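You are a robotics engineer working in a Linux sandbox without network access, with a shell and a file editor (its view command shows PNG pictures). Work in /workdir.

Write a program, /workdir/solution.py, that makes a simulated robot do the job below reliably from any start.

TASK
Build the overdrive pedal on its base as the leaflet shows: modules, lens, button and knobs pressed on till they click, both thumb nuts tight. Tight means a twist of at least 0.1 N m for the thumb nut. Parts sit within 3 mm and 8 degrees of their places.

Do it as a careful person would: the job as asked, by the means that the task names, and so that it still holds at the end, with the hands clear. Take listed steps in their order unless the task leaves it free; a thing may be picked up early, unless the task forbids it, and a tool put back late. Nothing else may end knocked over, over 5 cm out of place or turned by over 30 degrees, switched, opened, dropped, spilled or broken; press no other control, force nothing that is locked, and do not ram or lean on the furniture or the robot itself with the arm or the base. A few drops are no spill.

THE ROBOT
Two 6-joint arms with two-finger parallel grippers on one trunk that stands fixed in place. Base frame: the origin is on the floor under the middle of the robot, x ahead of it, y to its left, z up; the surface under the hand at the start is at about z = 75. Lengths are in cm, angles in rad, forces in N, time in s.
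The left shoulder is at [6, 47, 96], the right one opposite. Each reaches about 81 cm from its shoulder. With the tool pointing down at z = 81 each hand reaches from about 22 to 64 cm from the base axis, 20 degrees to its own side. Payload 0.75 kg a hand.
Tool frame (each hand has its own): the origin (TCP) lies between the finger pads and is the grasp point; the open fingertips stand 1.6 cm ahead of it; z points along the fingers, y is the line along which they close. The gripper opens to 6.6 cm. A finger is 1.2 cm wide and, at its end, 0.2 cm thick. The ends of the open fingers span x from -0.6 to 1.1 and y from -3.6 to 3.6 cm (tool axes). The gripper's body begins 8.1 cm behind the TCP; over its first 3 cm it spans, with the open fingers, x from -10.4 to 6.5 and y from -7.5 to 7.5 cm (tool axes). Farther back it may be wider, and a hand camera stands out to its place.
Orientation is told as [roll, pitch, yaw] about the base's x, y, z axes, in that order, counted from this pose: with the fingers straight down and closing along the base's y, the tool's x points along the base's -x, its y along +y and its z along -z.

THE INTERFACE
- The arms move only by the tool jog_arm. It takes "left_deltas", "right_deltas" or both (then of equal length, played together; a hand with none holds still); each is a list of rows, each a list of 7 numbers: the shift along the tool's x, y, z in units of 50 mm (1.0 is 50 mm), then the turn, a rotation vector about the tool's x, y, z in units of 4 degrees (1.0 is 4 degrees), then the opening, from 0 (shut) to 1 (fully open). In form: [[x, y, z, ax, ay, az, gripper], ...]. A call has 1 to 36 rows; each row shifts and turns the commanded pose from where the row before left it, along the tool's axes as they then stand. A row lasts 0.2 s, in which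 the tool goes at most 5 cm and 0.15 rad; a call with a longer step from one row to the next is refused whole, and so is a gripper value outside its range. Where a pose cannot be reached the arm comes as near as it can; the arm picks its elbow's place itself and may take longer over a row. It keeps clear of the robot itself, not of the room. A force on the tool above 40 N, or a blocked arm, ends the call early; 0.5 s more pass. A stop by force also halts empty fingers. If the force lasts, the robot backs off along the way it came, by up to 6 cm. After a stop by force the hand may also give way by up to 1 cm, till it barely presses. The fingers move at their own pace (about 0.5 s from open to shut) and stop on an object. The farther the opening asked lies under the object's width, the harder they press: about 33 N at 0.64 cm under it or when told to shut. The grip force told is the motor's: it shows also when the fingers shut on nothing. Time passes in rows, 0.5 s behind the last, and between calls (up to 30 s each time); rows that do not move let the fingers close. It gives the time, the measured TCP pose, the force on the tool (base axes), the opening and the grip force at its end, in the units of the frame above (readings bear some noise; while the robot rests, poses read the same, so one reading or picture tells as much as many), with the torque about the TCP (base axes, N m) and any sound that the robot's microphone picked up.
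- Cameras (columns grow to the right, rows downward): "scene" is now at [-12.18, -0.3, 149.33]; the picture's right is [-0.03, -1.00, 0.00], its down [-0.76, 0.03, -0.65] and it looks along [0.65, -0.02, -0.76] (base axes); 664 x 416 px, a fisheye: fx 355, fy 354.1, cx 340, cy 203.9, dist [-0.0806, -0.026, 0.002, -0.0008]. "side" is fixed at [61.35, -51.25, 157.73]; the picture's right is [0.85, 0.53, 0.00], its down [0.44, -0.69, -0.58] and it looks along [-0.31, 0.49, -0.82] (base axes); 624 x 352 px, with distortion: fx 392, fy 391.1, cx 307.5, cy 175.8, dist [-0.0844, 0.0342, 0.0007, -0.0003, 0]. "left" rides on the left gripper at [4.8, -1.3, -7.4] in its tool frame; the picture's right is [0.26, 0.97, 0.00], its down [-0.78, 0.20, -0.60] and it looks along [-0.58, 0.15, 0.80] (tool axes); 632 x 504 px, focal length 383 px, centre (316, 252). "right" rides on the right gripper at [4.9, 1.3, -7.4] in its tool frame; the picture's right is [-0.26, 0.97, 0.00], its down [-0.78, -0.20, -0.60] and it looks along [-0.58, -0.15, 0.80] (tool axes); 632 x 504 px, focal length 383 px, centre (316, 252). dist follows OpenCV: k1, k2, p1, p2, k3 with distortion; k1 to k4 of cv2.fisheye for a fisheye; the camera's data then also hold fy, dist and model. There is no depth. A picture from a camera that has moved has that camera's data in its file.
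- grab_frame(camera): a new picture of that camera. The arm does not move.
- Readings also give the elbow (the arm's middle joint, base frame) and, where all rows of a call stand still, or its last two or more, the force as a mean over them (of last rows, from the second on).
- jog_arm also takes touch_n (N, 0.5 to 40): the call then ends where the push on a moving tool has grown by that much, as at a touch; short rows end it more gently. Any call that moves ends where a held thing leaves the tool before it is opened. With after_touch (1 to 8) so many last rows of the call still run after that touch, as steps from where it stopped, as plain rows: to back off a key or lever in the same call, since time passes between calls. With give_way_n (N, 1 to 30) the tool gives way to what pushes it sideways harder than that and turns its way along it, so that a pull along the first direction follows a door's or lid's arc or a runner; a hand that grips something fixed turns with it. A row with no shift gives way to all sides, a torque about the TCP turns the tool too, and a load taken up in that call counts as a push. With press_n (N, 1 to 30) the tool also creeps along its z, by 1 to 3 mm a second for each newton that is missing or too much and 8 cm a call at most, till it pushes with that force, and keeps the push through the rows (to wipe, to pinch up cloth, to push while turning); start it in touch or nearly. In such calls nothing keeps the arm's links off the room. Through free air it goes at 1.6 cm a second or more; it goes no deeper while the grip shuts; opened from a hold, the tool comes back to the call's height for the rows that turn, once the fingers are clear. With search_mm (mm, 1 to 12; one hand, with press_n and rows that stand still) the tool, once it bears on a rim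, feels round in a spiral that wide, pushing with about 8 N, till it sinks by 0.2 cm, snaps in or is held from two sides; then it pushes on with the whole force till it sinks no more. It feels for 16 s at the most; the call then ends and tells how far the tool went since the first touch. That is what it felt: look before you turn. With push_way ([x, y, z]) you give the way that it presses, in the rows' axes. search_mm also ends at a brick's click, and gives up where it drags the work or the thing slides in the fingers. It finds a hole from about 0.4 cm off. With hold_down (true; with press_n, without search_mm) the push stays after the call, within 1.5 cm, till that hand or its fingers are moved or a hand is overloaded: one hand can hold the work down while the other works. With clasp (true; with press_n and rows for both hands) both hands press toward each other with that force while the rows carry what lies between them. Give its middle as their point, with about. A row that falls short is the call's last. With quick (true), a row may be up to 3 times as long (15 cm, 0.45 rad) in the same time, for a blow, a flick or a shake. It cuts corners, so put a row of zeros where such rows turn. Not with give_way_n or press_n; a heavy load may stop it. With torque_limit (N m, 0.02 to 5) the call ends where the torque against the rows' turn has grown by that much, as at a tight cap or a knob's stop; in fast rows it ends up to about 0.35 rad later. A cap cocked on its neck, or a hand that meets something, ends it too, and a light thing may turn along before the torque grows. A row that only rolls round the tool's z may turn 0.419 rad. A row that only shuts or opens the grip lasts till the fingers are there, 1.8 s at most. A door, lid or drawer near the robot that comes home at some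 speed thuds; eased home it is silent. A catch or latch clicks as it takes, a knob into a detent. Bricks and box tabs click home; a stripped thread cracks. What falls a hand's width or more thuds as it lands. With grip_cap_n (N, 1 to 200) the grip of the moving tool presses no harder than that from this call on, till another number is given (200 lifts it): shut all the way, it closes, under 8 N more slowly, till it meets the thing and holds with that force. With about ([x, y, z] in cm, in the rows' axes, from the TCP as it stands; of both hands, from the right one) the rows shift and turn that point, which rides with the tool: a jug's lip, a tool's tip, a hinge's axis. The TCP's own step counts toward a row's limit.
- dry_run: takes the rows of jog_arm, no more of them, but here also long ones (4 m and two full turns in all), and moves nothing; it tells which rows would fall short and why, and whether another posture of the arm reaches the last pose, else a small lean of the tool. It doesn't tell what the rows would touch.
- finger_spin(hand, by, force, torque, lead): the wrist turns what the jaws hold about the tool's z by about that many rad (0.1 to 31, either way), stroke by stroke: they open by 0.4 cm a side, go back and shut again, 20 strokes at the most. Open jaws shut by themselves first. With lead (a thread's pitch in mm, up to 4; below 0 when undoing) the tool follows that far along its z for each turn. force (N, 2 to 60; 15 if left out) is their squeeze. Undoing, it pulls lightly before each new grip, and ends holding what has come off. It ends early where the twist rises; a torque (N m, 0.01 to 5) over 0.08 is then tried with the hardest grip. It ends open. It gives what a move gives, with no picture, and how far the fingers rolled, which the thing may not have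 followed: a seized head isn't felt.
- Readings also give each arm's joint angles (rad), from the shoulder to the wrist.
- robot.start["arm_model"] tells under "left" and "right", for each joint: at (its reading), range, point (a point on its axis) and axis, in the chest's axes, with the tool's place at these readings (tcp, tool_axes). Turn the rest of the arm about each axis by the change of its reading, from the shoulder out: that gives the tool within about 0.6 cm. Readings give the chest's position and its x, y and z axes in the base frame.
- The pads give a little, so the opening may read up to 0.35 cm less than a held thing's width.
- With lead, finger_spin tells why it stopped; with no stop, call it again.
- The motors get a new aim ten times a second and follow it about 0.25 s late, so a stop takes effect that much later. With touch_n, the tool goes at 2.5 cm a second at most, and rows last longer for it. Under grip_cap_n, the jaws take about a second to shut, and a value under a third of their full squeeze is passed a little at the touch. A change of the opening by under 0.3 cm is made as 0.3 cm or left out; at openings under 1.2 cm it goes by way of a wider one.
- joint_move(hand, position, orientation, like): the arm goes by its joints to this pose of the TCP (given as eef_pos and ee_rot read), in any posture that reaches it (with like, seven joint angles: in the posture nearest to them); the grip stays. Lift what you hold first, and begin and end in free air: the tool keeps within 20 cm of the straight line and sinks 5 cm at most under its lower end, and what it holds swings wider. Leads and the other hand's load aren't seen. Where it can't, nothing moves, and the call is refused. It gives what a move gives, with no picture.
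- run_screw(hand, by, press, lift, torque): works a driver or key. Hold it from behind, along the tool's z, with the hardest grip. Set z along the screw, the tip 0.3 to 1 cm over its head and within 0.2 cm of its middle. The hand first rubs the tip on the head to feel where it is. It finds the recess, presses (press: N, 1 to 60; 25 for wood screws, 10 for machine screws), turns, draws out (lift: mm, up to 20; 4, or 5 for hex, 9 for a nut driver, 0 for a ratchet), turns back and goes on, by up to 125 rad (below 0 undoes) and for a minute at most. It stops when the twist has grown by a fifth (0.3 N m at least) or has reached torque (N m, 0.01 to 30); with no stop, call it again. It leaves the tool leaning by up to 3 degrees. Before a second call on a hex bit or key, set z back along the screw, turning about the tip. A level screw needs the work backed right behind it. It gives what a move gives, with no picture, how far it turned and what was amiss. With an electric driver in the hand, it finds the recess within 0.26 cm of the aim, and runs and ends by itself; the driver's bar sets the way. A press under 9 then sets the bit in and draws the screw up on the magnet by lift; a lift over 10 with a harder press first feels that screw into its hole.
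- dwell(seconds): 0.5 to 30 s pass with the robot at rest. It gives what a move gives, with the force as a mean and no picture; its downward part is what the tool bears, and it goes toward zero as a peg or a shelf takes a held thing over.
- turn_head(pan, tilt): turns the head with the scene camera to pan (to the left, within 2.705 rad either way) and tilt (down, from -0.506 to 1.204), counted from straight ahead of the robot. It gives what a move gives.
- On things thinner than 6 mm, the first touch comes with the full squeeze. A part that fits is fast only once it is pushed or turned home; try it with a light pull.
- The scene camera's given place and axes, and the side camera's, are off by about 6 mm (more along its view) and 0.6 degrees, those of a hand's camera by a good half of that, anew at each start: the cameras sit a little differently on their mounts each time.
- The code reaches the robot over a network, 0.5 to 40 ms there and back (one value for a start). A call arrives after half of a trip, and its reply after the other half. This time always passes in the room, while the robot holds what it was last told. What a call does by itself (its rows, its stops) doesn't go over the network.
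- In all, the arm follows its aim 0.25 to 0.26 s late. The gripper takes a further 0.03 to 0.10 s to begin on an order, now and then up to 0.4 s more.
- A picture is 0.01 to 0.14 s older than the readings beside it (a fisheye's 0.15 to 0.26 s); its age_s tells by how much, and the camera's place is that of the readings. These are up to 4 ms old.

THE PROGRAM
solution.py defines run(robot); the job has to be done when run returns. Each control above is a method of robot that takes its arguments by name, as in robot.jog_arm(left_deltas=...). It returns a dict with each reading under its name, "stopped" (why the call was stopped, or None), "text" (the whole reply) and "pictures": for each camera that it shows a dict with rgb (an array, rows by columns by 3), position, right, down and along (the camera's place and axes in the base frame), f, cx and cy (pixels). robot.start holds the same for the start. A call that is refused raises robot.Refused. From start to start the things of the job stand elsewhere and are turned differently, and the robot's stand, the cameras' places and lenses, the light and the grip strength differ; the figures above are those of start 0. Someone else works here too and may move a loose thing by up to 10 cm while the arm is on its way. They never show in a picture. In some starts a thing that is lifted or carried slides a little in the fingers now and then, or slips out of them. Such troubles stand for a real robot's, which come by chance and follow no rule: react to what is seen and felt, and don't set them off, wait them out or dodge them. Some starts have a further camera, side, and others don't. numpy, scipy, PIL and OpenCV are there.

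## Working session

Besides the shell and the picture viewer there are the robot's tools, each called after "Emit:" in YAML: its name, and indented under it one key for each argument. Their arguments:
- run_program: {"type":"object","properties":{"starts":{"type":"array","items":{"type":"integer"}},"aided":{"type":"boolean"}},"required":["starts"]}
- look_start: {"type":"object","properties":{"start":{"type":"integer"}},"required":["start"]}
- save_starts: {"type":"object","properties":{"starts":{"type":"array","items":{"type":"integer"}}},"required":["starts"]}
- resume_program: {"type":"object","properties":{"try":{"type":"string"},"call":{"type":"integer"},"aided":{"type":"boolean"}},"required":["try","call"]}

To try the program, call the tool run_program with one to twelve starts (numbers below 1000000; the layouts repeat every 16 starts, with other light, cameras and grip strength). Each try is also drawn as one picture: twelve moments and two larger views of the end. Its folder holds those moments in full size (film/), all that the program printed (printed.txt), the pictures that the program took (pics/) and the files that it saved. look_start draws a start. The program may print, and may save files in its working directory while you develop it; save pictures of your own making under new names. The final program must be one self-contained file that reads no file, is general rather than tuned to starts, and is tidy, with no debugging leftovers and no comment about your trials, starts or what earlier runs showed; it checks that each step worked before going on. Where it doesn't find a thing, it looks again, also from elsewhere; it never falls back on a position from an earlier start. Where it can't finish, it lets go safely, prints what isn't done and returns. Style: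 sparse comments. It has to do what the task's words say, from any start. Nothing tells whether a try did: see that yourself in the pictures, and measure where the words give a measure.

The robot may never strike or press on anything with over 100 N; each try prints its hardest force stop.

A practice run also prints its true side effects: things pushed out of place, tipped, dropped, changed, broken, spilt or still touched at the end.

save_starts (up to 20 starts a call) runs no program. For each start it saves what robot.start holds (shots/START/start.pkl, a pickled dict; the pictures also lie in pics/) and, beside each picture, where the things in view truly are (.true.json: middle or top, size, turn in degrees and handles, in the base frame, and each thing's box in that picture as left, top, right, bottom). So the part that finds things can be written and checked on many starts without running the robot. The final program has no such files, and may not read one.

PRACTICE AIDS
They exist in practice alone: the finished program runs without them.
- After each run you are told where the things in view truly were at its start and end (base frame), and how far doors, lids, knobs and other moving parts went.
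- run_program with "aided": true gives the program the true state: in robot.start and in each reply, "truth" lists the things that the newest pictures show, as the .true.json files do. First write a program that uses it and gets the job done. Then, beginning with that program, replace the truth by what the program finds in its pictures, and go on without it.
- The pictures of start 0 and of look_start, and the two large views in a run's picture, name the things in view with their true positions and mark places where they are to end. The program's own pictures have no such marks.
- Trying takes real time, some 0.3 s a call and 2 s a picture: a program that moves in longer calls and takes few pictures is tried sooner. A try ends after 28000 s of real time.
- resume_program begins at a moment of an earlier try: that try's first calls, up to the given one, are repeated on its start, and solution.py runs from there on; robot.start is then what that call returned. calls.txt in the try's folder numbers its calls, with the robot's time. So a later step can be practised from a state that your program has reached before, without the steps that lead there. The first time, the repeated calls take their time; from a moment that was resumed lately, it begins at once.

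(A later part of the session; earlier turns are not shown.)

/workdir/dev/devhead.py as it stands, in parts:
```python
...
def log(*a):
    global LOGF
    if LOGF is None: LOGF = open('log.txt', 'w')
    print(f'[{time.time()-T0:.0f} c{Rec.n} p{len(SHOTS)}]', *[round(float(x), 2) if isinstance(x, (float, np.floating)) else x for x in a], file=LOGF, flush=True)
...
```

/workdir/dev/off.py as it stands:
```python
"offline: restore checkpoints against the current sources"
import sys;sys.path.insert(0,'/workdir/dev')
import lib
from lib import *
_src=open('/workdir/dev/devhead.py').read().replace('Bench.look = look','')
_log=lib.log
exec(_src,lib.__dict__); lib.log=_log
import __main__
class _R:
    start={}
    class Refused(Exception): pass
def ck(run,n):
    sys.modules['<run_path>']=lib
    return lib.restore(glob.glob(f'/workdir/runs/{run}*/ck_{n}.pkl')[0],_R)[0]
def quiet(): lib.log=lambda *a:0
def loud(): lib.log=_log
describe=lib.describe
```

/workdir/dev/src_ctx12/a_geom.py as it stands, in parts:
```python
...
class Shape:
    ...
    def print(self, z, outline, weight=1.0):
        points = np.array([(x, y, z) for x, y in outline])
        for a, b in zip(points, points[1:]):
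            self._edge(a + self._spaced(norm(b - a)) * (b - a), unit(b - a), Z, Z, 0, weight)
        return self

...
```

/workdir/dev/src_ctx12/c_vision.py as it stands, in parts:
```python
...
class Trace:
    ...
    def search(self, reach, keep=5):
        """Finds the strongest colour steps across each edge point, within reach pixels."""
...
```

View /workdir/runs/048_start135/film.png

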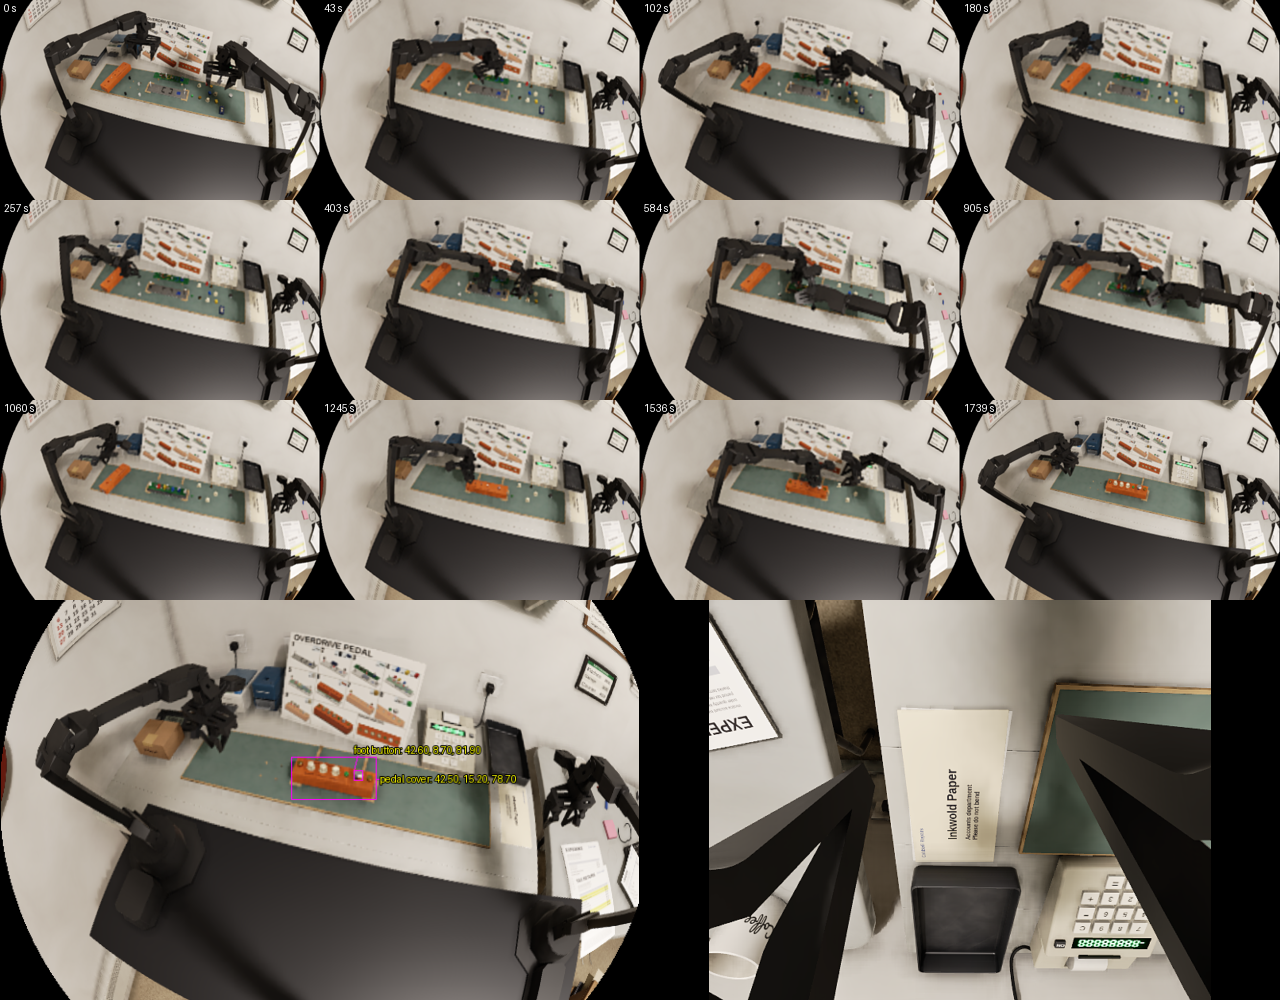

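```bash
cd /workdir; f=runs/048_start135/log.txt; sed -n '88,104p;160,176p;390,406p' $f | cut -c1-230; echo; sed -n '100,110p' runs/048_start129/log.txt | cut -c1-200; echo;  sed -n '121,131p' runs/048_start130/log.txt | cut -c1-200; echo; sed -n '203,213p' runs/048_start133/log.txt | cut -c1-200
```

```text
[484 c125 p55]   locate [0.66 0.  ] [40.  0.] 0.75 [151. 201.] moved [ 0.06 -0.02 -0.11] hold [ 0.02  0.04 -0.05  0.01 -0.06  0.  ]
[484 c125 p55]    down [-0.17  0.6   0.37 -0.04 -0.26  0.15] ('T', [42.7, 24.5, 77.4], 87.0, 0) [0.1 0.1 6.7]
[490 c129 p57]    verify 0.91 [-0.07  0.67 -0.09  0.15 -0.44 -0.  ] [0.05, 0.05] ('T', [42.7, 24.6, 77.3], 87.0, 0)
[490 c129 p57]    DONE long spacer ('T', [42.7, 24.6, 77.3], 87.0, 0)
[490 c129 p57] CHECKPOINT 1 call 129
[490 c129 p57] move long spacer left final 0.0 (46.4,38.7) yaw -14 pitch 0 st 41.2 -> (43.2,5.3) yaw -45 pitch 0 st 55.9 w 1.2 open 2.4 hold [0.36 0.   0.97] ('T', [46.0, 38.8, 76.8], -111.0, 0)
[499 c132 p58]   sight long spacer 0.04 [-1.26  2.35 -0.   -0.    0.01 -0.  ] 0.15
[499 c132 p58] TROUBLE the long spacer went missing 
[501 c134 p59] glance left False 0 [0.66] [53.] [-0.  0. -0. -0. -0.  0.]
[503 c136 p60] glance left False 0 [0.63] [16.] [-0.  0. -0. -0.  0.  0.]
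[506 c138 p61] glance left False 0 [0.77] [59.] [ 0.  0.  0.  0. -0.  0.]
[508 c140 p62] glance left True 0 [0.79] [243.] [ 0.37  0.01  0.39  0.1  -0.05  0.  ]
[513 c142 p63] glance left False 0 [0.7] [33.] [-0.  0.  0.  0. -0.  0.]
[514 c142 p63] found long spacer 0.76 [48.74 33.6  76.47] [-1.  0.  0.] 
[515 c142 p63] move long spacer left stage 5.58 (48.3,34.3) yaw -60 pitch 45 st 35.4 -> (36.4,18.0) yaw -45 pitch -45 st 56.2 w 1.2 open 2.4 hold [0.36 0.   1.57] ('T', [48.6, 33.5, 76.5], -149.0, 90)
[523 c144 p64]   sight long spacer 0.98 [-0.21  0.1  -0.01  0.11  0.06  1.  ] 0.05
[525 c146 p65]   sight long spacer 0.97 [-0.28  0.63 -0.07  0.05  0.03  0.04] 0.15
[724 c244 p99] move board left final 0.05 (52.5,14.4) yaw -60 pitch -0 st 57.1 -> (43.1,14.3) yaw -60 pitch 0 st 49.7 w 0.6 open 1.8 hold [0.71 0.2  2.97] ('T', [52.0, 15.0, 78.8], -90.0, 0)
[730 c247 p100]   sight board 0.76 [-0.83 -0.31 -0.02 -0.05 -0.55 -0.06] 0.15
[733 c249 p101]   sight board 0.74 [-0.06  0.42  0.02  0.09 -0.04  0.05] 0.15
[738 c253 p101]   at grip [ 0.1   0.19 -0.15 -0.05 -0.11  0.09] [ 1.8 -1.6 -0.6]
[740 c254 p101]   gripped 0.5 0.6 33.1 [-0.54  0.32 -0.32  0.02  0.11  0.09]
[744 c256 p102]   gauge board 0.78 342.48 [-0.6   0.13  0.2   0.2   0.12 -0.26] width 0.5
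[748 c257 p102]   < jog_arm {} stopped in row 8 (left hand): the held thing left the tool; the commanded pose is now the measured one stopped in row 8 (left hand): the held thing left the tool; the commanded pose is now the measur
[748 c257 p102] TROUBLE the board went missing 
[754 c261 p103] glance left True 0 [0.67] [195.] [ 0.03  0.27 -0.94 -0.06  0.01 -0.27]
[756 c263 p104] glance left True 0 [0.79] [350.] [-0.13  0.01 -0.23  0.11 -0.36 -0.  ]
[758 c265 p105] glance left True 5 [0.7] [325.] [-0.36 -0.26 -0.39  0.17 -0.2  -0.02]
[761 c267 p106] glance left True 0 [0.7] [303.] [-0.2  -0.2  -0.11  0.05 -0.    0.1 ]
[765 c269 p107] glance left True 0 [0.7] [373.] [ 0.37  0.43  0.75  0.11 -0.12 -0.18]
[787 c269 p107]    tumble 0.78 0.84 [46.47 14.5  76.42] [ 0.26 -0.    0.96] [ 0.01 -1.   -0.01]
[788 c269 p107]    tumble 0.66 0.84 [46.47 14.5  76.42] [ 0.26 -0.    0.96] [ 0.01 -1.   -0.01]
[789 c269 p107]    tumble 0.63 0.84 [46.47 14.5  76.42] [ 0.26 -0.    0.96] [ 0.01 -1.   -0.01]
[790 c269 p107]    tumble 0.61 0.84 [46.47 14.5  76.42] [ 0.26 -0.    0.96] [ 0.01 -1.   -0.  ]
[1696 c615 p222] move cover left final 0.82 (44.6,46.9) yaw -16 pitch -0 st 38.8 -> (42.8,15.4) yaw 90 pitch 0 st 48.7 w 5.8 open 6.6 hold [0.36 0.   3.57] ('T', [44.3, 46.9, 78.2], 164.0, 0)
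[1703 c618 p223]   sight cover 0.99 [ 0.34 -0.67  0.17 -0.07  0.1  -0.01] 0.15
[1705 c620 p224]   sight cover 0.99 [ 0.11  0.02  0.18  0.01 -0.18 -0.04] 0.15
[1710 c625 p224]   at grip [-0.02  0.47  0.1   0.07  0.11  0.3 ] [-0.8  0.2  0.1]
[1713 c626 p224]   gripped 5.74 5.8 32.9 [-0.03  0.37  0.09  0.09  0.1   0.33]
[1716 c628 p225]   gauge cover 0.87 279.43 [ 0.2   0.12 -0.46  0.02 -0.12 -0.1 ] width 5.74
[1718 c629 p225]   < jog_arm {} stopped in row 4 (left hand): the held thing left the tool; the commanded pose is now the measured one stopped in row 4 (left hand): the held thing left the tool; the commanded pose is now the measu
[1718 c629 p225] TROUBLE the cover went missing 
[1722 c633 p226] glance left False 0 [0. 0.] [0. 0.] [ 0. -0.  0. -0. -0. -0.]
[1724 c635 p227] glance left False 0 [0. 0.] [0. 0.] [ 0.  0.  0.  0.  0. -0.]
[1727 c637 p228] glance left False 0 [0.42 0.  ] [2. 0.] [ 0.  0.  0. -0. -0. -0.]
[1730 c639 p229] glance left True 0 [0.72 0.76] [ 93. 141.] [ 0.36 -0.81 -0.97  0.19  0.07 -0.15]
[1734 c641 p230] glance left False 0 [0. 0.] [0. 0.] [-0.  0.  0.  0.  0. -0.]
[1736 c641 p230] found cover 0.96 [42.97 47.15 75.91] [0. 0. 1.] 
[1736 c641 p230] move cover left final 0.82 (43.3,47.1) yaw -16 pitch -0 st 37.6 -> (42.9,15.4) yaw 90 pitch 0 st 48.7 w 5.8 open 6.6 hold [0.36 0.   3.57] ('T', [43.0, 47.0, 78.2], 163.0, 0)
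[1741 c643 p231]   sight cover 0.98 [ 0.15 -0.28  0.16  0.34 -0.15  0.04] 0.15
[1743 c645 p232]   sight cover 0.99 [-0.06 -0.13  0.12  0.03 -0.08 -0.03] 0.15

[515 c138 p60]   sight long spacer 0.93 [-0.24 -0.18 -0.02 -0.03  0.03 -0.  ] 0.15
[517 c140 p60]   at grip [-0.01 -0.27 -0.3   0.08  0.12  0.21] [0.9 0.2 0.9]
[519 c141 p60]   gripped 1.08 1.2 33.3 [ 0.21 -0.37 -0.22  0.1  -0.05  0.07]
[523 c143 p61]   gauge long spacer 0.88 39.91 [-0.64  0.2  -0.67  0.05  0.27 -0.03] width 1.08
[526 c144 p61]   < jog_arm {} stopped in row 6 (left hand): the held thing left the tool; the commanded pose is now the measured one stopped in row 6 (left hand): the held thing left the tool; the com
[526 c144 p61] TROUBLE the long spacer went missing 
[531 c148 p62] glance left True 0 [0.84] [155.] [ 0.96  0.29 -0.73  0.07 -0.01  0.09]
[534 c150 p63] glance left True 0 [0.7] [62.] [ 0.51 -0.58  0.68  0.02 -0.08 -0.09]
[536 c152 p64] glance left True 10 [0.77] [200.] [-0.61 -0.13 -1.06  0.12  0.06  0.07]
[539 c154 p65] glance left True 0 [0.83] [305.] [ 0.95 -0.06  0.58 -0.04 -0.2   0.02]
[544 c156 p66] glance left True 0 [0.82] [141.] [-0.05  0.41  0.65  0.3  -0.26 -0.21]

[559 c164 p70]    down [ 0.56  0.16 -0.01 -0.16 -0.1   0.17] ('T', [47.8, -9.5, 77.4], 130.0, 1) [-0.1 -0.2  2.3]
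[565 c168 p72]    verify 0.95 [ 0.24  0.78 -0.    0.71  0.33  0.  ] [0.05, 0.05] ('T', [47.8, -9.5, 77.3], 130.0, 0)
[565 c168 p72]    DONE long spacer ('T', [47.8, -9.5, 77.3], 130.0, 0)
[565 c168 p72] CHECKPOINT 2 call 168
[565 c168 p72] move battery right final 2.38 (42.6,-28.8) yaw -29 pitch -15 st 44.0 -> (47.4,-0.7) yaw -90 pitch -15 st 58.4 w 2.6 open 3.8 hold [0.16 0.   1.34] ('T', [42.6, -28.4, 76.7], -29.0, 0)
[575 c171 p73]   sight battery 0.04 [ 0.56 -5.13 -0.01 -0.   -0.    1.34] 0.15
[575 c171 p73] TROUBLE the battery went missing 
[577 c173 p74] glance right False 0 [0.] [0.] [ 0. -0. -0.  0. -0.  0.]
[579 c175 p75] glance right False 0 [0.] [0.] [-0.  0. -0. -0. -0. -0.]
[582 c177 p76] glance right False 0 [0.78] [45.] [ 0.  0.  0. -0. -0.  0.]
[585 c179 p77] glance right True 0 [0.77] [187.] [ 0.22  0.74  0.39  0.04  0.09 -0.13]

[898 c300 p123]    down [-0.56  0.41  2.23  0.01  0.04 -0.04] ('T', [42.6, 0.0, 80.4], -90.0, 0) [-1.3  0.9 -0.4]
[903 c304 p125]    verify 0.86 [-0.83  0.15  0.07  0.02  0.48 -0.01] [0.05, 0.05] ('T', [42.6, 0.0, 80.2], -90.0, 0)
[903 c304 p125]    DONE board ('T', [42.6, 0.0, 80.2], -90.0, 0)
[903 c304 p125] CHECKPOINT 4 call 304
[905 c304 p125] move red module right stage 6.73 (52.0,-20.1) yaw -44 pitch 45 st 51.3 -> (34.4,-3.8) yaw 150 pitch -45 st 53.0 w 2.0 open 3.2 hold [0.36 0.   1.57] ('T', [52.9, -21.6, 76.5], 137.0, 9
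[914 c307 p126]   sight red module 0.1 [-3.68 -5.    0.    0.01 -0.01 -4.03] 0.15
[914 c307 p126] TROUBLE the red module went missing 
[919 c309 p127] glance right True 0 [0.62 0.7 ] [111.  68.] [ 0.18 -1.07  0.19  0.04 -0.06  0.48]
[921 c311 p128] glance right False 5 [0. 0.] [0. 0.] [ 0.  0.  0. -0.  0.  0.]
[923 c313 p129] glance right True 15 [0.7  0.62] [93. 63.] [ 0.65 -1.23  0.44  0.03 -0.1   0.52]
[926 c315 p130] glance right False 5 [0.67 0.  ] [28.  0.] [-0.  0.  0.  0.  0. -0.]
```

```bash
cd /workdir; sed -n '385,466p' runs/048_start131/log.txt | cut -c1-210
```

```text
[1517 c550 p212]   locate [0.68 0.59] [55. 28.] 0.56 [170. 363.] moved [-1.89  0.18  0.3 ] hold [-0.98 -0.24  2.02  0.03  0.05 -0.02]
[1517 c550 p212]   locate [0.68 0.58] [55. 29.] 0.55 [176. 362.] moved [-0.72  1.57  0.68] hold [ 0.89  0.29 -1.93  0.04 -0.73 -0.02]
[1517 c550 p212]    PECK [0. 0.] [0. 0. 0. 0.] [ 0.25  2.66  1.5   0.58 -0.35  0.12] ('T', [42.5, 9.6, 82.2], -169.0, 1) [-1.5 -2.   7. ]
[1541 c553 p214]   locate [0.68 0.63] [55. 28.] 0.54 [174. 367.] moved [-0.66  0.29  0.14] hold [ 0.02 -0.   -0.01  0.   -0.08 -0.  ]
[1541 c553 p214]    PECK [0. 0.] [-0.23 -2.4  -0.55  0.  ] [-0.72  1.12  1.43  0.75 -0.31  0.41] ('T', [42.4, 9.4, 82.2], -169.0, 1) [-0.8 -1.   5.5]
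[1560 c556 p216]   locate [0.67 0.62] [55. 28.] 0.53 [173. 364.] moved [-0.24  0.36  0.15] hold [-0.11 -0.01  0.17  0.01 -0.02 -0.  ]
[1560 c556 p216]    PECK [0. 0.] [ 0.18 -3.03 -1.33  0.  ] [ 1.21  0.41  1.74  0.67 -0.63  0.31] ('T', [42.6, 9.4, 82.2], -169.0, 1) [-1.3 -0.9  7.3]
[1578 c559 p218]   locate [0.69 0.63] [55. 29.] 0.53 [173. 363.] moved [ 0.23 -0.1   0.09] hold [-0.04 -0.02  0.08  0.01 -0.08 -0.  ]
[1578 c559 p218]    PECK [0. 0.] [-0.32 -3.2  -1.58  0.  ] [ 1.92 -0.12  1.77  0.86 -0.7  -0.02] ('T', [42.7, 9.3, 82.2], -169.0, 1) [-0.3  0.   9.6]
[1595 c562 p220]   locate [0.71 0.6 ] [55. 28.] 0.53 [174. 363.] moved [-0.57  0.21  0.  ] hold [-0.01 -0.   -0.01  0.01 -0.09 -0.  ]
[1595 c562 p220]    PECK [0.8 0. ] [-1.08 -3.15 -1.35  0.  ] [ 0.75 -0.34  1.71  0.79 -0.41  0.24] ('T', [42.6, 9.3, 82.2], -169.0, 1) [-1.7 -1.4  8. ]
[1612 c565 p222]   locate [0.69 0.61] [55. 29.] 0.54 [175. 368.] moved [ 0.37  0.15 -0.04] hold [-0.13 -0.    0.26  0.   -0.04 -0.  ]
[1612 c565 p222]    PECK [0.  0.8] [-1.06 -3.01 -1.44  0.  ] [ 0.77  1.82  2.23  1.2  -0.83  0.29] ('T', [42.6, 9.4, 82.2], -169.0, 2) [-0.8 -0.5  8.6]
[1633 c568 p224]   locate [0.69 0.53] [55. 29.] 0.53 [179. 371.] moved [-0.07  0.47  0.47] hold [-0.14 -0.02  0.2   0.01 -0.04 -0.  ]
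[1633 c568 p224]   locate [0.68 0.38] [55. 27.] 0.53 [178. 378.] moved [-1.14 -0.96  1.53] hold [-0.48 -0.17  1.11  0.03  0.65 -0.02]
[1633 c568 p224]   locate [0.66 0.58] [53. 29.] 0.54 [180. 370.] moved [0.44 1.11 0.27] hold [ 0.71  0.2  -1.65  0.04 -0.58 -0.02]
[1633 c568 p224]    PECK [-0.8  0. ] [-1.37 -3.42 -1.55  0.  ] [-0.07 -0.43  2.5   0.71 -0.6   0.32] ('T', [42.5, 9.2, 82.2], -169.0, 1) [-1.3 -0.8  8.4]
[1653 c571 p226]   locate [0.67 0.6 ] [55. 28.] 0.53 [188. 374.] moved [0.06 0.28 0.4 ] hold [-0.11 -0.03  0.12  0.   -0.14 -0.  ]
[1653 c571 p226]    PECK [-0.  -0.8] [-1.66 -3.25 -1.77  0.  ] [-0.14 -3.46  1.9   0.26 -0.37  0.12] ('T', [42.5, 8.8, 82.2], -168.0, 1) [-6.4 -9.8 11.6]
[1670 c574 p228]   locate [0.6  0.65] [54. 28.] 0.54 [181. 372.] moved [-0.19 -0.62  0.48] hold [ 0.67 -0.04 -0.2  -0.   -0.12  0.  ]
[1670 c574 p228]    PECK [1.32 0.72] [-1.61 -2.19 -1.14  0.  ] [ 2.03 -3.03  2.19  0.24 -0.12 -0.03] ('T', [42.7, 8.8, 82.2], -160.0, 2) [-4.7 -7.4 11. ]
[1690 c577 p230]   locate [0.62 0.62] [54. 29.] 0.54 [175. 369.] moved [-0.16 -0.1   0.17] hold [ 0.07  0.   -0.04 -0.   -0.07  0.  ]
[1690 c577 p230]    PECK [0.04 1.5 ] [-1.89 -0.69 -0.72  0.  ] [ 1.53  1.21  2.64  0.6  -0.3  -0.08] ('T', [42.6, 9.3, 82.2], -160.0, 1) [-3.  -3.9  8.6]
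[1710 c580 p232]   locate [0.63 0.58] [54. 29.] 0.55 [174. 371.] moved [-0.08 -0.22 -0.4 ] hold [-0.03 -0.    0.05 -0.   -0.08  0.  ]
[1710 c580 p232]    PECK [-1.28  0.78] [-2.49 -0.57 -0.94  0.  ] [ 0.62  1.39  2.77  0.76 -0.55 -0.07] ('T', [42.5, 9.3, 82.3], -160.0, 1) [-1.6 -2.8  8. ]
[1728 c583 p234]   locate [0.65 0.63] [54. 28.] 0.54 [192. 373.] moved [-0.26 -0.29 -0.16] hold [ 0.11  0.01 -0.2  -0.   -0.14  0.  ]
[1728 c583 p234]    PECK [-1.32 -0.72] [-3.25 -0.81 -1.33  0.  ] [-4.28 -0.05 -1.28  0.42 -0.14  0.09] ('T', [42.1, 9.2, 81.9], -159.0, 1) [-4.  -4.9  6.8]
[1737 c584 p234]    lower 0.04 [-3.79  0.34 11.09 -0.06  0.14  0.48] [-12.8 -16.7  12.6]
[1749 c586 p234]    lower 0.16 [-3.98  0.15 10.35  0.09  0.21  0.28] [-8.1 -9.6 13.7]
[1762 c588 p234]    lower 0.28 [-3.08 -0.71 10.62  0.12  0.26  0.14] [-6.1 -7.9 12.9]
[1774 c590 p234]    lower -0.06 [-2.94 -0.54 10.68 -0.51  0.54  0.26] [-10.1 -12.4  13. ]
[1786 c592 p234]    lower 0.1 [-3.35 -0.2  10.62 -0.21  0.41  0.24] [ -8.  -10.9  13.8]
[1789 c594 p236]   locate [0.67 0.7 ] [54. 28.] 0.53 [193. 372.] moved [-0.19 -0.26  0.31] hold [ 0.01  0.   -0.26  0.   -0.12 -0.  ]
[1789 c594 p236]    down [-3.54 -0.47 10.94 -0.16  0.31  0.29] ('T', [42.1, 9.2, 81.9], -159.0, 1) [ -8.  -10.9  13.8]
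[1812 c597 p238]   locate [0.67 0.66] [54. 28.] 0.55 [193. 374.] moved [-0.57  0.23  0.4 ] hold [ 0.04 -0.01 -0.09  0.   -0.09 -0.  ]
[1812 c597 p238]    PECK [-0.04 -1.5 ] [-2.06 -1.08 -0.84  0.  ] [-3.87 -0.76 -1.42  0.44  0.17  0.51] ('T', [42.2, 9.1, 81.9], -159.0, 1) [-4.3 -4.2  8.9]
[1819 c598 p238]    lower 0.04 [-3.59 -0.17 10.74  0.01  0.42  0.26] [-13.5 -17.2  13. ]
[1832 c600 p238]    lower 0.16 [-2.9  -0.75 10.62 -0.    0.29  0.22] [ -9.2 -11.2  16.5]
[1846 c602 p238]    lower 0.28 [-3.51 -0.4  10.68  0.04  0.19  0.24] [-5.8 -5.8 11.5]
[1859 c604 p238]    lower -0.06 [-3.34 -0.1  10.46 -0.51  0.51  0.3 ] [ -9.2 -12.1  12.4]
[1871 c606 p238]    lower 0.1 [-3.78  0.4  10.62 -0.31  0.25  0.34] [ -8.5 -10.6  13.7]
[1873 c608 p240]   locate [0.68 0.65] [54. 28.] 0.54 [189. 373.] moved [-0.33 -0.02  0.37] hold [ 0.07  0.01 -0.23  0.   -0.1  -0.  ]
[1873 c608 p240]    down [-4.11  0.38 10.99 -0.21  0.21  0.35] ('T', [42.1, 9.2, 81.9], -159.0, 1) [ -8.5 -10.6  13.7]
[1896 c611 p242]   locate [0.68 0.64] [54. 28.] 0.54 [188. 373.] moved [-0.45  0.16  0.17] hold [ 0.04  0.01 -0.06  0.   -0.1  -0.  ]
[1896 c611 p242]    PECK [ 1.28 -0.78] [-0.53 -1.38  0.14  0.  ] [-3.5  -0.77 -1.08 -0.22  0.26  0.56] ('T', [42.2, 9.1, 81.9], -159.0, 1) [-6.3 -7.   8.7]
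[1896 c611 p242] TROUBLE the nut did not go in 
[1909 c614 p243]   gauge nut 0.65 53.88 [ 0.09  0.04 -0.3  -0.02  0.06  0.01] width 1.55
[1912 c615 p243]   set down [-0.47  0.04  0.12  0.08  0.13  0.05]
[1914 c617 p243] move nut right final 3.9 (44.3,-16.9) yaw 0 pitch -30 st 57.0 -> (42.0,9.2) yaw -135 pitch -30 st 57.2 w 1.67 open 2.9 hold [0.26 0.   1.45] ('T', [43.0, -17.6, 76.5], -160.0, 0)
[1923 c620 p244]   sight nut 1.03 [-1.65 -2.37 -0.18 -0.09  0.02  0.  ] 0.15
[1925 c622 p245]   sight nut 1.01 [-0.58 -2.52 -0.05 -0.09 -0.01  0.  ] 0.05
[1943 c627 p245]   at grip [ 0.07  0.23 -0.59  0.02 -0.12 -0.01] [-3.7 -2.6  2.8]
[1946 c628 p245]   gripped 1.59 1.67 32.8 [-0.36  0.73 -0.73  0.19 -0.04  0.  ]
[1949 c630 p246]   gauge nut 0.77 50.26 [-0.05 -0.42  0.06 -0.07  0.05 -0.04] width 1.59
[1969 c633 p246]   watcher at [46.43 15.06 86.33] -125.0 35.0
[1971 c635 p248]   locate [0.75 0.71] [52. 35.] 0.71 [ 79. 493.] moved [-1.68 -2.14  2.07] hold [ 1.67  0.42 -2.67  0.13  1.35  0.07]
[1971 c635 p248]    near [-1.29 -3.83 22.22  0.46 -0.67  0.08] ('T', [42.7, 9.3, 83.2], 66.0, 1)
[1975 c638 p250]   locate [0.67 0.73] [52. 35.] 0.71 [ 75. 470.] moved [ 0.6  -0.29  0.64] hold [ 0.12  0.06 -0.35  0.    0.02  0.  ]
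[1985 c641 p252]   locate [0.72 0.78] [53. 36.] 0.72 [ 76. 441.] moved [-0.13  0.01 -0.23] hold [-0.06  0.02  0.13  0.   -0.01  0.  ]
[1985 c641 p252]    PECK [0. 0.] [0. 0. 0. 0.] [ 0.14 -0.66 -4.2  -0.25  0.12  0.16] ('T', [42.9, 9.6, 81.8], 66.0, 2) [-0.5  0.3  0. ]
[1992 c642 p252]    lower 0.04 [-0.29 -0.83  4.28 -0.33  0.24  0.14] [-1.7 -2.8  2.8]
[1994 c644 p254]   locate [0.75 0.76] [53. 35.] 0.72 [ 76. 433.] moved [0.06 0.13 0.28] hold [-0.02  0.04 -0.11  0.    0.1   0.  ]
[1994 c644 p254]    down [-0.24 -0.7   4.56 -0.22  0.14  0.16] ('T', [42.8, 9.6, 81.5], 66.0, 0) [-1.7 -2.8  2.8]
[2000 c648 p256]    verify 0.94 [-0.68 -0.43  5.18  0.57  0.61 -0.  ] [0.05, 0.05] ('T', [42.8, 9.6, 81.5], 66.0, 0)
[2000 c648 p256]    DONE nut ('T', [42.8, 9.6, 81.5], 66.0, 0)
[2000 c648 p256]    stance 2.5 0.0
[2047 c658 p257]    stroke 5.0 False [ 0.46 -0.62 -0.66] [ 1.38  0.91 -1.54] [ 0.7 -0.7  5.9] [-0.13  0.02  0.  ] -13.08 1.52 ('T', [42.7, 9.6, 81.4], 139.0, 0)
[2076 c663 p257]    stroke 10.0 False [ 0.98 -0.24 -2.12] [ 1.6   0.79 -3.11] [ 0.7 -0.9  3.2] [-0.1  -0.1   0.01] -9.67 1.52 ('T', [42.8, 9.6, 81.3], -150.0, 0)
[2107 c669 p257]    stroke 15.0 False [-0.33 -1.2  -0.51] [ 2.47  0.48 -1.72] [ 1.1 -1.   2.4] [-0.11 -0.13  0.03] -10.16 1.52 ('T', [42.7, 9.6, 81.3], -78.0, 0)
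[2133 c674 p257]    stroke 20.0 False [-0.78 -0.4  -0.04] [0.99 0.7  0.16] [ 1.5 -0.7 -1.2] [-0.05  0.05  0.03] -9.43 1.52 ('T', [42.7, 9.6, 81.3], -6.0, 1)
[2161 c678 p257]    stroke 25.0 False [-0.14  0.22  0.92] [1.1  0.9  0.63] [-1.2  0.1  0. ] [-0.19 -0.02  0.07] -16.81 1.55 ('T', [42.7, 9.6, 81.2], 67.0, 0)
[2189 c682 p257]    stroke 30.0 False [-0.01  0.25  1.63] [1.44 0.76 1.23] [-0.1  0.3 -0.4] [-0.14 -0.07  0.01] -14.54 1.55 ('T', [42.7, 9.7, 81.1], 139.0, 0)
[2215 c686 p257]    stroke 35.0 False [0.18 0.2  2.08] [1.4  0.89 1.81] [ 0.2 -0.5  0.3] [-0.15 -0.02  0.05] -15.18 1.55 ('T', [42.7, 9.7, 81.0], -148.0, 0)
[2237 c691 p257]   < jog_arm {'torque_limit': 0.09} stopped in row 13 (left hand): the torque grew by the amount asked; the commanded pose is now the measured one stopped in row 13 (left hand): the torque grew 
[2237 c691 p257]    stroke 37.85 True [-0.45 -0.07 -0.03] [-0.39  2.96 -0.46] [0.2 0.3 0.7] [-0.03 -0.05 -0.08] 0.0 1.52 ('T', [42.7, 9.7, 81.0], 44.0, 0)
[2257 c697 p257]   < jog_arm {'torque_limit': 0.2} stopped in row 7 (left hand): the torque grew by the amount asked; the commanded pose is now the measured one stopped in row 7 (left hand): the torque grew by 
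[2257 c697 p257]    stroke 38.09 True [ 0.19  0.62 -0.33] [ 0.67  0.89 -0.34] [-1.4  0.4 -0.4] [-0.04 -0.06 -0.09] 0.0 1.55 ('T', [42.8, 9.6, 81.0], 30.0, 0)
[2270 c701 p257]   < jog_arm {'torque_limit': 0.11} stopped in row 8 (left hand): the torque grew by the amount asked; the commanded pose is now the measured one stopped in row 8 (left hand): the torque grew by
[2270 c701 p257]    stroke 38.3 True [ 0.61  0.53 -0.16] [-0.29  1.24 -0.01] [-2.   0.7  0.4] [-0.06 -0.07 -0.17] 0.0 1.52 ('T', [42.7, 9.6, 81.0], 30.0, 0)
[2273 c703 p257] CHECKPOINT 11 call 703
[2273 c703 p257] move nut right final 0.0 (42.9,-20.3) yaw 30 pitch -0 st 45.7 -> (43.1,-8.8) yaw 45 pitch 0 st 53.6 w 1.67 open 2.9 hold [0.36 0.   1.27] ('T', [42.4, -20.9, 76.5], -90.0, 0)
[2275 c704 p257]   RESYNC left [ -2.16  34.87 -22.97 -17.01   9.23 -12.71] [ 0.28 -0.3   2.21  0.04  1.2  -0.  ]
```

```bash
cd /workdir; sed -n '362,385p' runs/048_start131/log.txt | cut -c1-210; cat dev/v.py; cat dev/t_loc.py; python dev/v.py 048_start131 2 1 all 206 207 208 209
```

```text
[1451 c523 p199]    lower 0.04 [ 0.14  1.14 -0.07  0.33 -0.1   0.05] [-2.2  0.1  1.7]
[1453 c525 p201]   locate [0.84 0.78] [242. 244.] 0.76 [135. 213.] moved [-0.09 -0.11  0.33] hold [ 0.05  0.   -0.08 -0.01 -0.05  0.02]
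[1453 c525 p201]    down [ 0.04  1.02  0.25  0.26 -0.16 -0.1 ] ('T', [42.7, 0.1, 78.7], -90.0, 0) [-2.2  0.1  1.7]
[1461 c529 p203]    verify 0.85 [ 0.4   0.96  0.26  0.22 -0.54 -0.1 ] [0.05, 0.05] ('T', [42.7, 0.1, 78.7], -90.0, 0)
[1461 c529 p203]    DONE cover ('T', [42.7, 0.1, 78.7], -90.0, 0)
[1461 c529 p203] CHECKPOINT 10 call 529
[1461 c529 p203] move nut right final 2.82 (43.1,-17.0) yaw 60 pitch 30 st 38.6 -> (42.5,9.6) yaw 60 pitch 30 st 57.6 w 1.67 open 2.9 hold [0.46 0.   1.45] ('T', [43.1, -17.2, 76.5], -170.0, 0)
[1469 c532 p204]   sight nut 0.96 [ 0.2  -1.18 -0.09 -0.01  0.05 -0.  ] 0.05
[1471 c534 p205]   sight nut 0.92 [ 0.01  0.13 -0.02  0.04  0.02 -0.  ] 0.05
[1475 c537 p205]   at grip [ 0.2   0.21  0.18  0.19 -0.01 -0.26] [ 0.4  0.5 -1.1]
[1476 c538 p205]   gripped 1.59 1.67 32.9 [-0.04 -0.17 -0.15  0.08  0.01 -0.23]
[1480 c540 p206]   gauge nut 0.69 54.65 [-0.47 -0.29  0.4   0.04  0.22 -0.02] width 1.59
[1493 c542 p206]   watcher at [50.91 21.45 90.84] -125.0 35.0
[1495 c544 p208]   locate [0.68 0.43] [55. 32.] 0.7 [187. 385.] moved [2.99 0.32 2.43] hold [-0.29 -0.13  0.73  0.07  0.3  -0.04]
[1495 c544 p208]   locate [0.58 0.55] [55. 32.] 0.7 [187. 385.] moved [ 1.8  -1.34  3.64] hold [-0.45 -0.29  1.35  0.04  0.92 -0.02]
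[1495 c544 p208]   locate [0.67 0.44] [55. 33.] 0.69 [187. 385.] moved [3.25 0.55 2.24] hold [ 0.81  0.15 -1.51  0.06 -0.16 -0.03]
[1495 c544 p208]    near [-0.11 -2.26 21.29 -0.83  0.72 -0.08] ('T', [42.5, 9.2, 83.3], -169.0, 1)
[1500 c547 p210]   locate [0.65 0.42] [55. 28.] 0.52 [183. 380.] moved [ 0.39 -0.54 -0.01] hold [-0.02  0.   -0.02  0.01  0.1  -0.  ]
[1500 c547 p210]   locate [0.62 0.44] [55. 28.] 0.54 [180. 378.] moved [-0.72 -1.87 -0.56] hold [-0.69 -0.17  1.5   0.05  0.72 -0.03]
[1501 c547 p210]   locate [0.65 0.46] [53. 31.] 0.55 [183. 378.] moved [ 0.92  0.14 -2.  ] hold [ 0.51  0.2  -1.24  0.04 -0.29 -0.02]
[1501 c547 p210]   REGAUGE nut 0.68 [ 0. -0. -0.  0. -0.  0.] ('T', [42.5, 9.5, 83.0], -169.0, 1)
[1501 c547 p210]   locate [0.64 0.42] [55. 28.] 0.54 [181. 375.] moved [-0.68 -0.95 -0.63] hold [ 0.32  0.06 -0.61  0.08  0.64 -0.05]
[1516 c550 p212]   locate [0.68 0.53] [55. 29.] 0.53 [168. 363.] moved [-0.76  0.66  0.58] hold [-0.01  0.02 -0.03  0.01 -0.1  -0.  ]
[1517 c550 p212]   locate [0.68 0.59] [55. 28.] 0.56 [170. 363.] moved [-1.89  0.18  0.3 ] hold [-0.98 -0.24  2.02  0.03  0.05 -0.02]
import sys;sys.path.insert(0,'/workdir/dev')
from lib import *
# v.py run cols scale box(x0,y0,x1,y1 | all) idx... : pictures with the model as known after the next picture
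S=load(sys.argv[1]);cols=int(sys.argv[2]);sc=float(sys.argv[3]);box=None if sys.argv[4]=='all' else [int(a) for a in sys.argv[4].split(',')];ims=[]
for a in sys.argv[5:]:
    i=int(a.rstrip('p'));s=S[i];v=shotview(s);n=S[min(i+1,len(S)-1)];back=inv(v.pose);items=[]
    held={k:h for arm,k,h in n['held'] if arm==s['arm']};mine=[k for arm,k,h in s['held'] if arm==s['arm']]
    for k,h in [(k,held.get(k,h)) for arm,k,h in s['held'] if arm==s['arm']]: items.append((SHAPES[k],inv(s['mount'])@h))
    tcp=(s['pose']@inv(s['mount']))[:3,3]
    for k,P in s['things']:
        if P is not None and (k=='base' or k in SHAPES) and not(k in mine and norm(P[:3,3]-tcp)<4.5): items.append((BASE if k=='base' else SHAPES[k],back@P))
    ims.append(label(draw(v,[] if a.endswith('p') else items,sc,box),i))
mont(ims,cols)
from off import *
import time
def setup(run,n,i,anchored=False,stepi=None):
    "state at shots i (own) and i+1 (watcher)"
    b=ck(run,n);S=load(run);b.step=STEPS[n if stepi is None else stepi];s,w=S[i],S[i+1]
    for t,(k,P) in zip(b.things,s['things']): t.pose=P
    arms={a.name:a for a in b.arms};arm,b.watcher=arms[s['arm']],arms[w['arm']];pics={}
    for a,x in ((arm,s),(b.watcher,w)):
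        a.q,a.slack,a.width,a.anchored=x['q'],x['slack'],x['width'],anchored
        a.trim=x['pose']@inv(a.tool(errors=a.errors)@a.mount);a.read=(lambda a:lambda r:setattr(a.held,'pose',a.tool()@a.hold) if a.held else 0)(a)
        pics[a]=dict(rgb=np.ascontiguousarray(cv2.imread(x['file'])[...,::-1]),f=383,cx=316,cy=252)
    if s['held']:
        _,kind,arm.hold=s['held'][0]
        arm.held=min((t for t in b.things if t.kind==kind and t.pose is not None),key=lambda t:norm(t.centre-arm.tool()[:3,3]))
    b.look=lambda a:Bench.look(b,a,pics[a])
    return b,arm,s
def err(b,arm,s):
    t=arm.held;n='module' if 'module' in t.kind else t.kind;T=s['truth']
    c=min((x for x in T if n in x['name']),key=lambda x:norm(np.array(x['centre'])-t.centre))['centre']
    real=np.array([round((b.base.pose[0,3]-2.7)/5)*5+2.7,round(b.base.pose[1,3]/5)*5,76.4])
    return ((t.centre-b.base.pose[:3,3])-(c-real))*10
if __name__=='__main__':
    for d,h in ((0,0),(.2,0),(.4,0),(-.3,0),(0,.2),(0,.4),(.2,.2)):
        b,arm,s=setup('044_start101',2,97)
        ray=unit((arm.tool()@arm.mount)[:3,3]-arm.held.centre)
        arm.trim=shift(*ray*d)@arm.trim;arm.hold=inv(arm.tool())@shift(*ray*h)@arm.tool()@arm.hold;arm.read(0)
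        b.locate(arm,3);print(d,h,err(b,arm,s))
```

View /tmp/a.png

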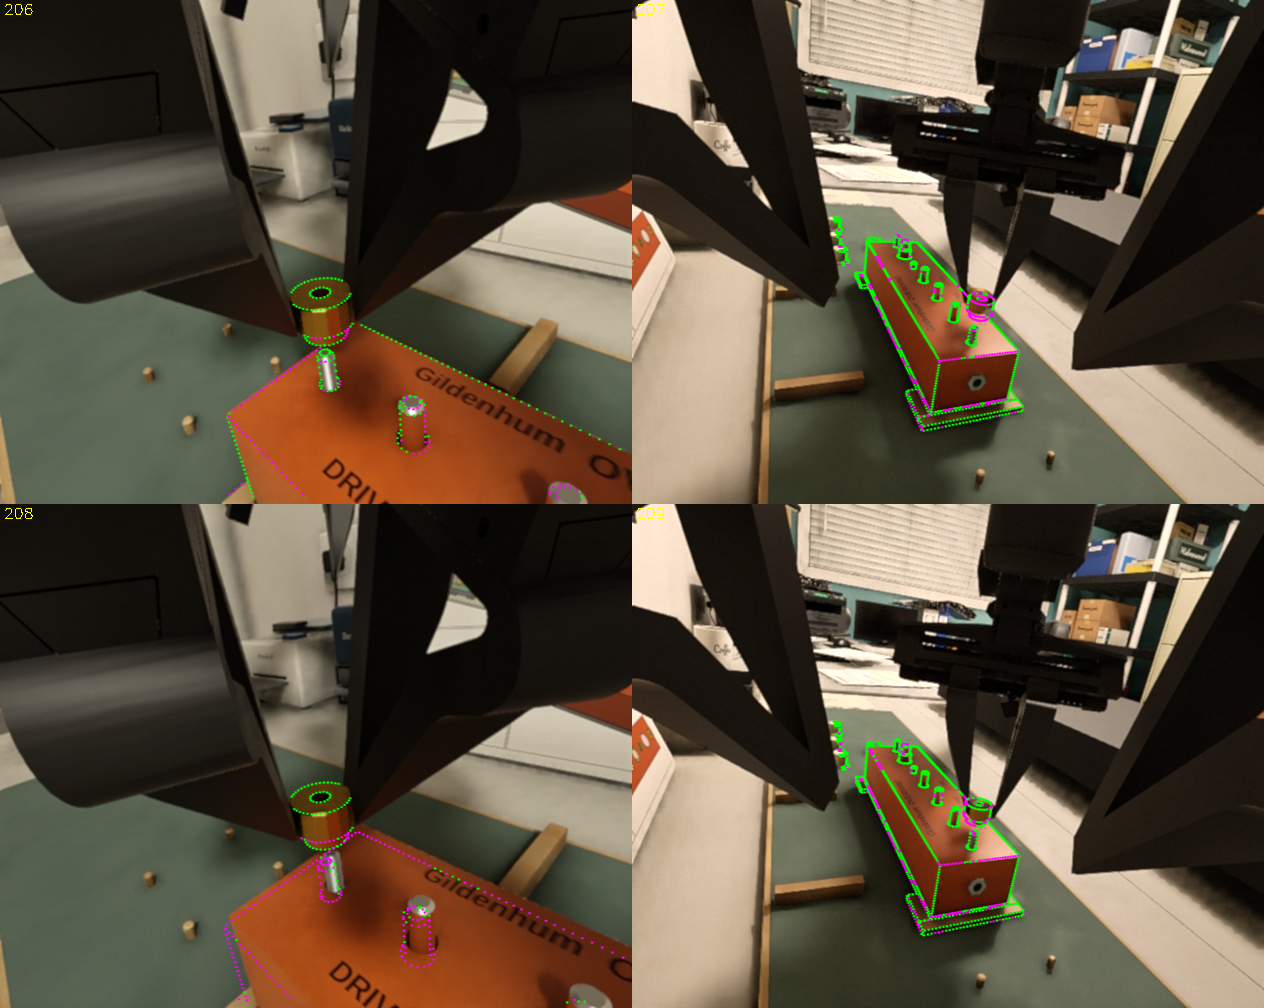

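```bash
cd /workdir; cat > /tmp/t2.py <<'E'
import glob,re,numpy as np,collections
out=[];low=collections.defaultdict(list)
for f in sorted(glob.glob('/workdir/runs/04[0-8]_*/log.txt')):
    step=None;kind=None
    for l in open(f):
        m=re.search(r'CHECKPOINT (\d+)',l)
        if m: step=int(m.group(1))
        m=re.search(r'p(\d+)\]\s+locate \[(.*?)\] \[(.*?)\] (\S+) \[(.*?)\]',l)
        if m:
            me=float(m.group(4));out.append(me)
            if me<0.6: low[f.split('/')[-2],step].append((int(m.group(1)),me))
out=np.array(out);print(len(out),np.percentile(out,[0.1,0.5,1,2,5,10,50]))
for k,v in low.items(): print(k,len(v),v[:3],min(x[1] for x in v))
E
python /tmp/t2.py | cut -c1-150 | head -70
```

```text
7264 [0.34 0.37 0.53 0.61 0.68 0.7  0.77]
('040_start20', 5) 1 [(145, 0.45)] 0.45
('040_start25', 5) 3 [(159, 0.48), (161, 0.5), (163, 0.48)] 0.48
('040_start35', 6) 2 [(170, 0.53), (172, 0.5)] 0.5
('040_start38', 5) 2 [(158, 0.57), (162, 0.59)] 0.57
('042_start67', 6) 1 [(169, 0.53)] 0.53
('043_start81', 6) 9 [(203, 0.39), (203, 0.39), (205, 0.46)] 0.34
('043_start82', 5) 1 [(171, 0.59)] 0.59
('043_start88', 6) 52 [(218, 0.39), (218, 0.4), (220, 0.42)] 0.29
('043_start90', 5) 1 [(157, 0.58)] 0.58
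('044_start95', 0) 26 [(413, 0.56), (415, 0.56), (417, 0.55)] 0.54
('044_start96', 2) 1 [(84, 0.57)] 0.57
('046_start116', 8) 1 [(219, 0.59)] 0.59
('046_start120', 5) 1 [(167, 0.59)] 0.59
('046_start122', 5) 3 [(157, 0.53), (157, 0.55), (161, 0.59)] 0.53
('046_start122', 8) 1 [(276, 0.54)] 0.54
('048_start129', 8) 1 [(225, 0.55)] 0.55
('048_start131', 5) 1 [(137, 0.57)] 0.57
('048_start131', 10) 24 [(210, 0.52), (210, 0.54), (210, 0.55)] 0.52
('048_start132', 8) 1 [(225, 0.57)] 0.57
```

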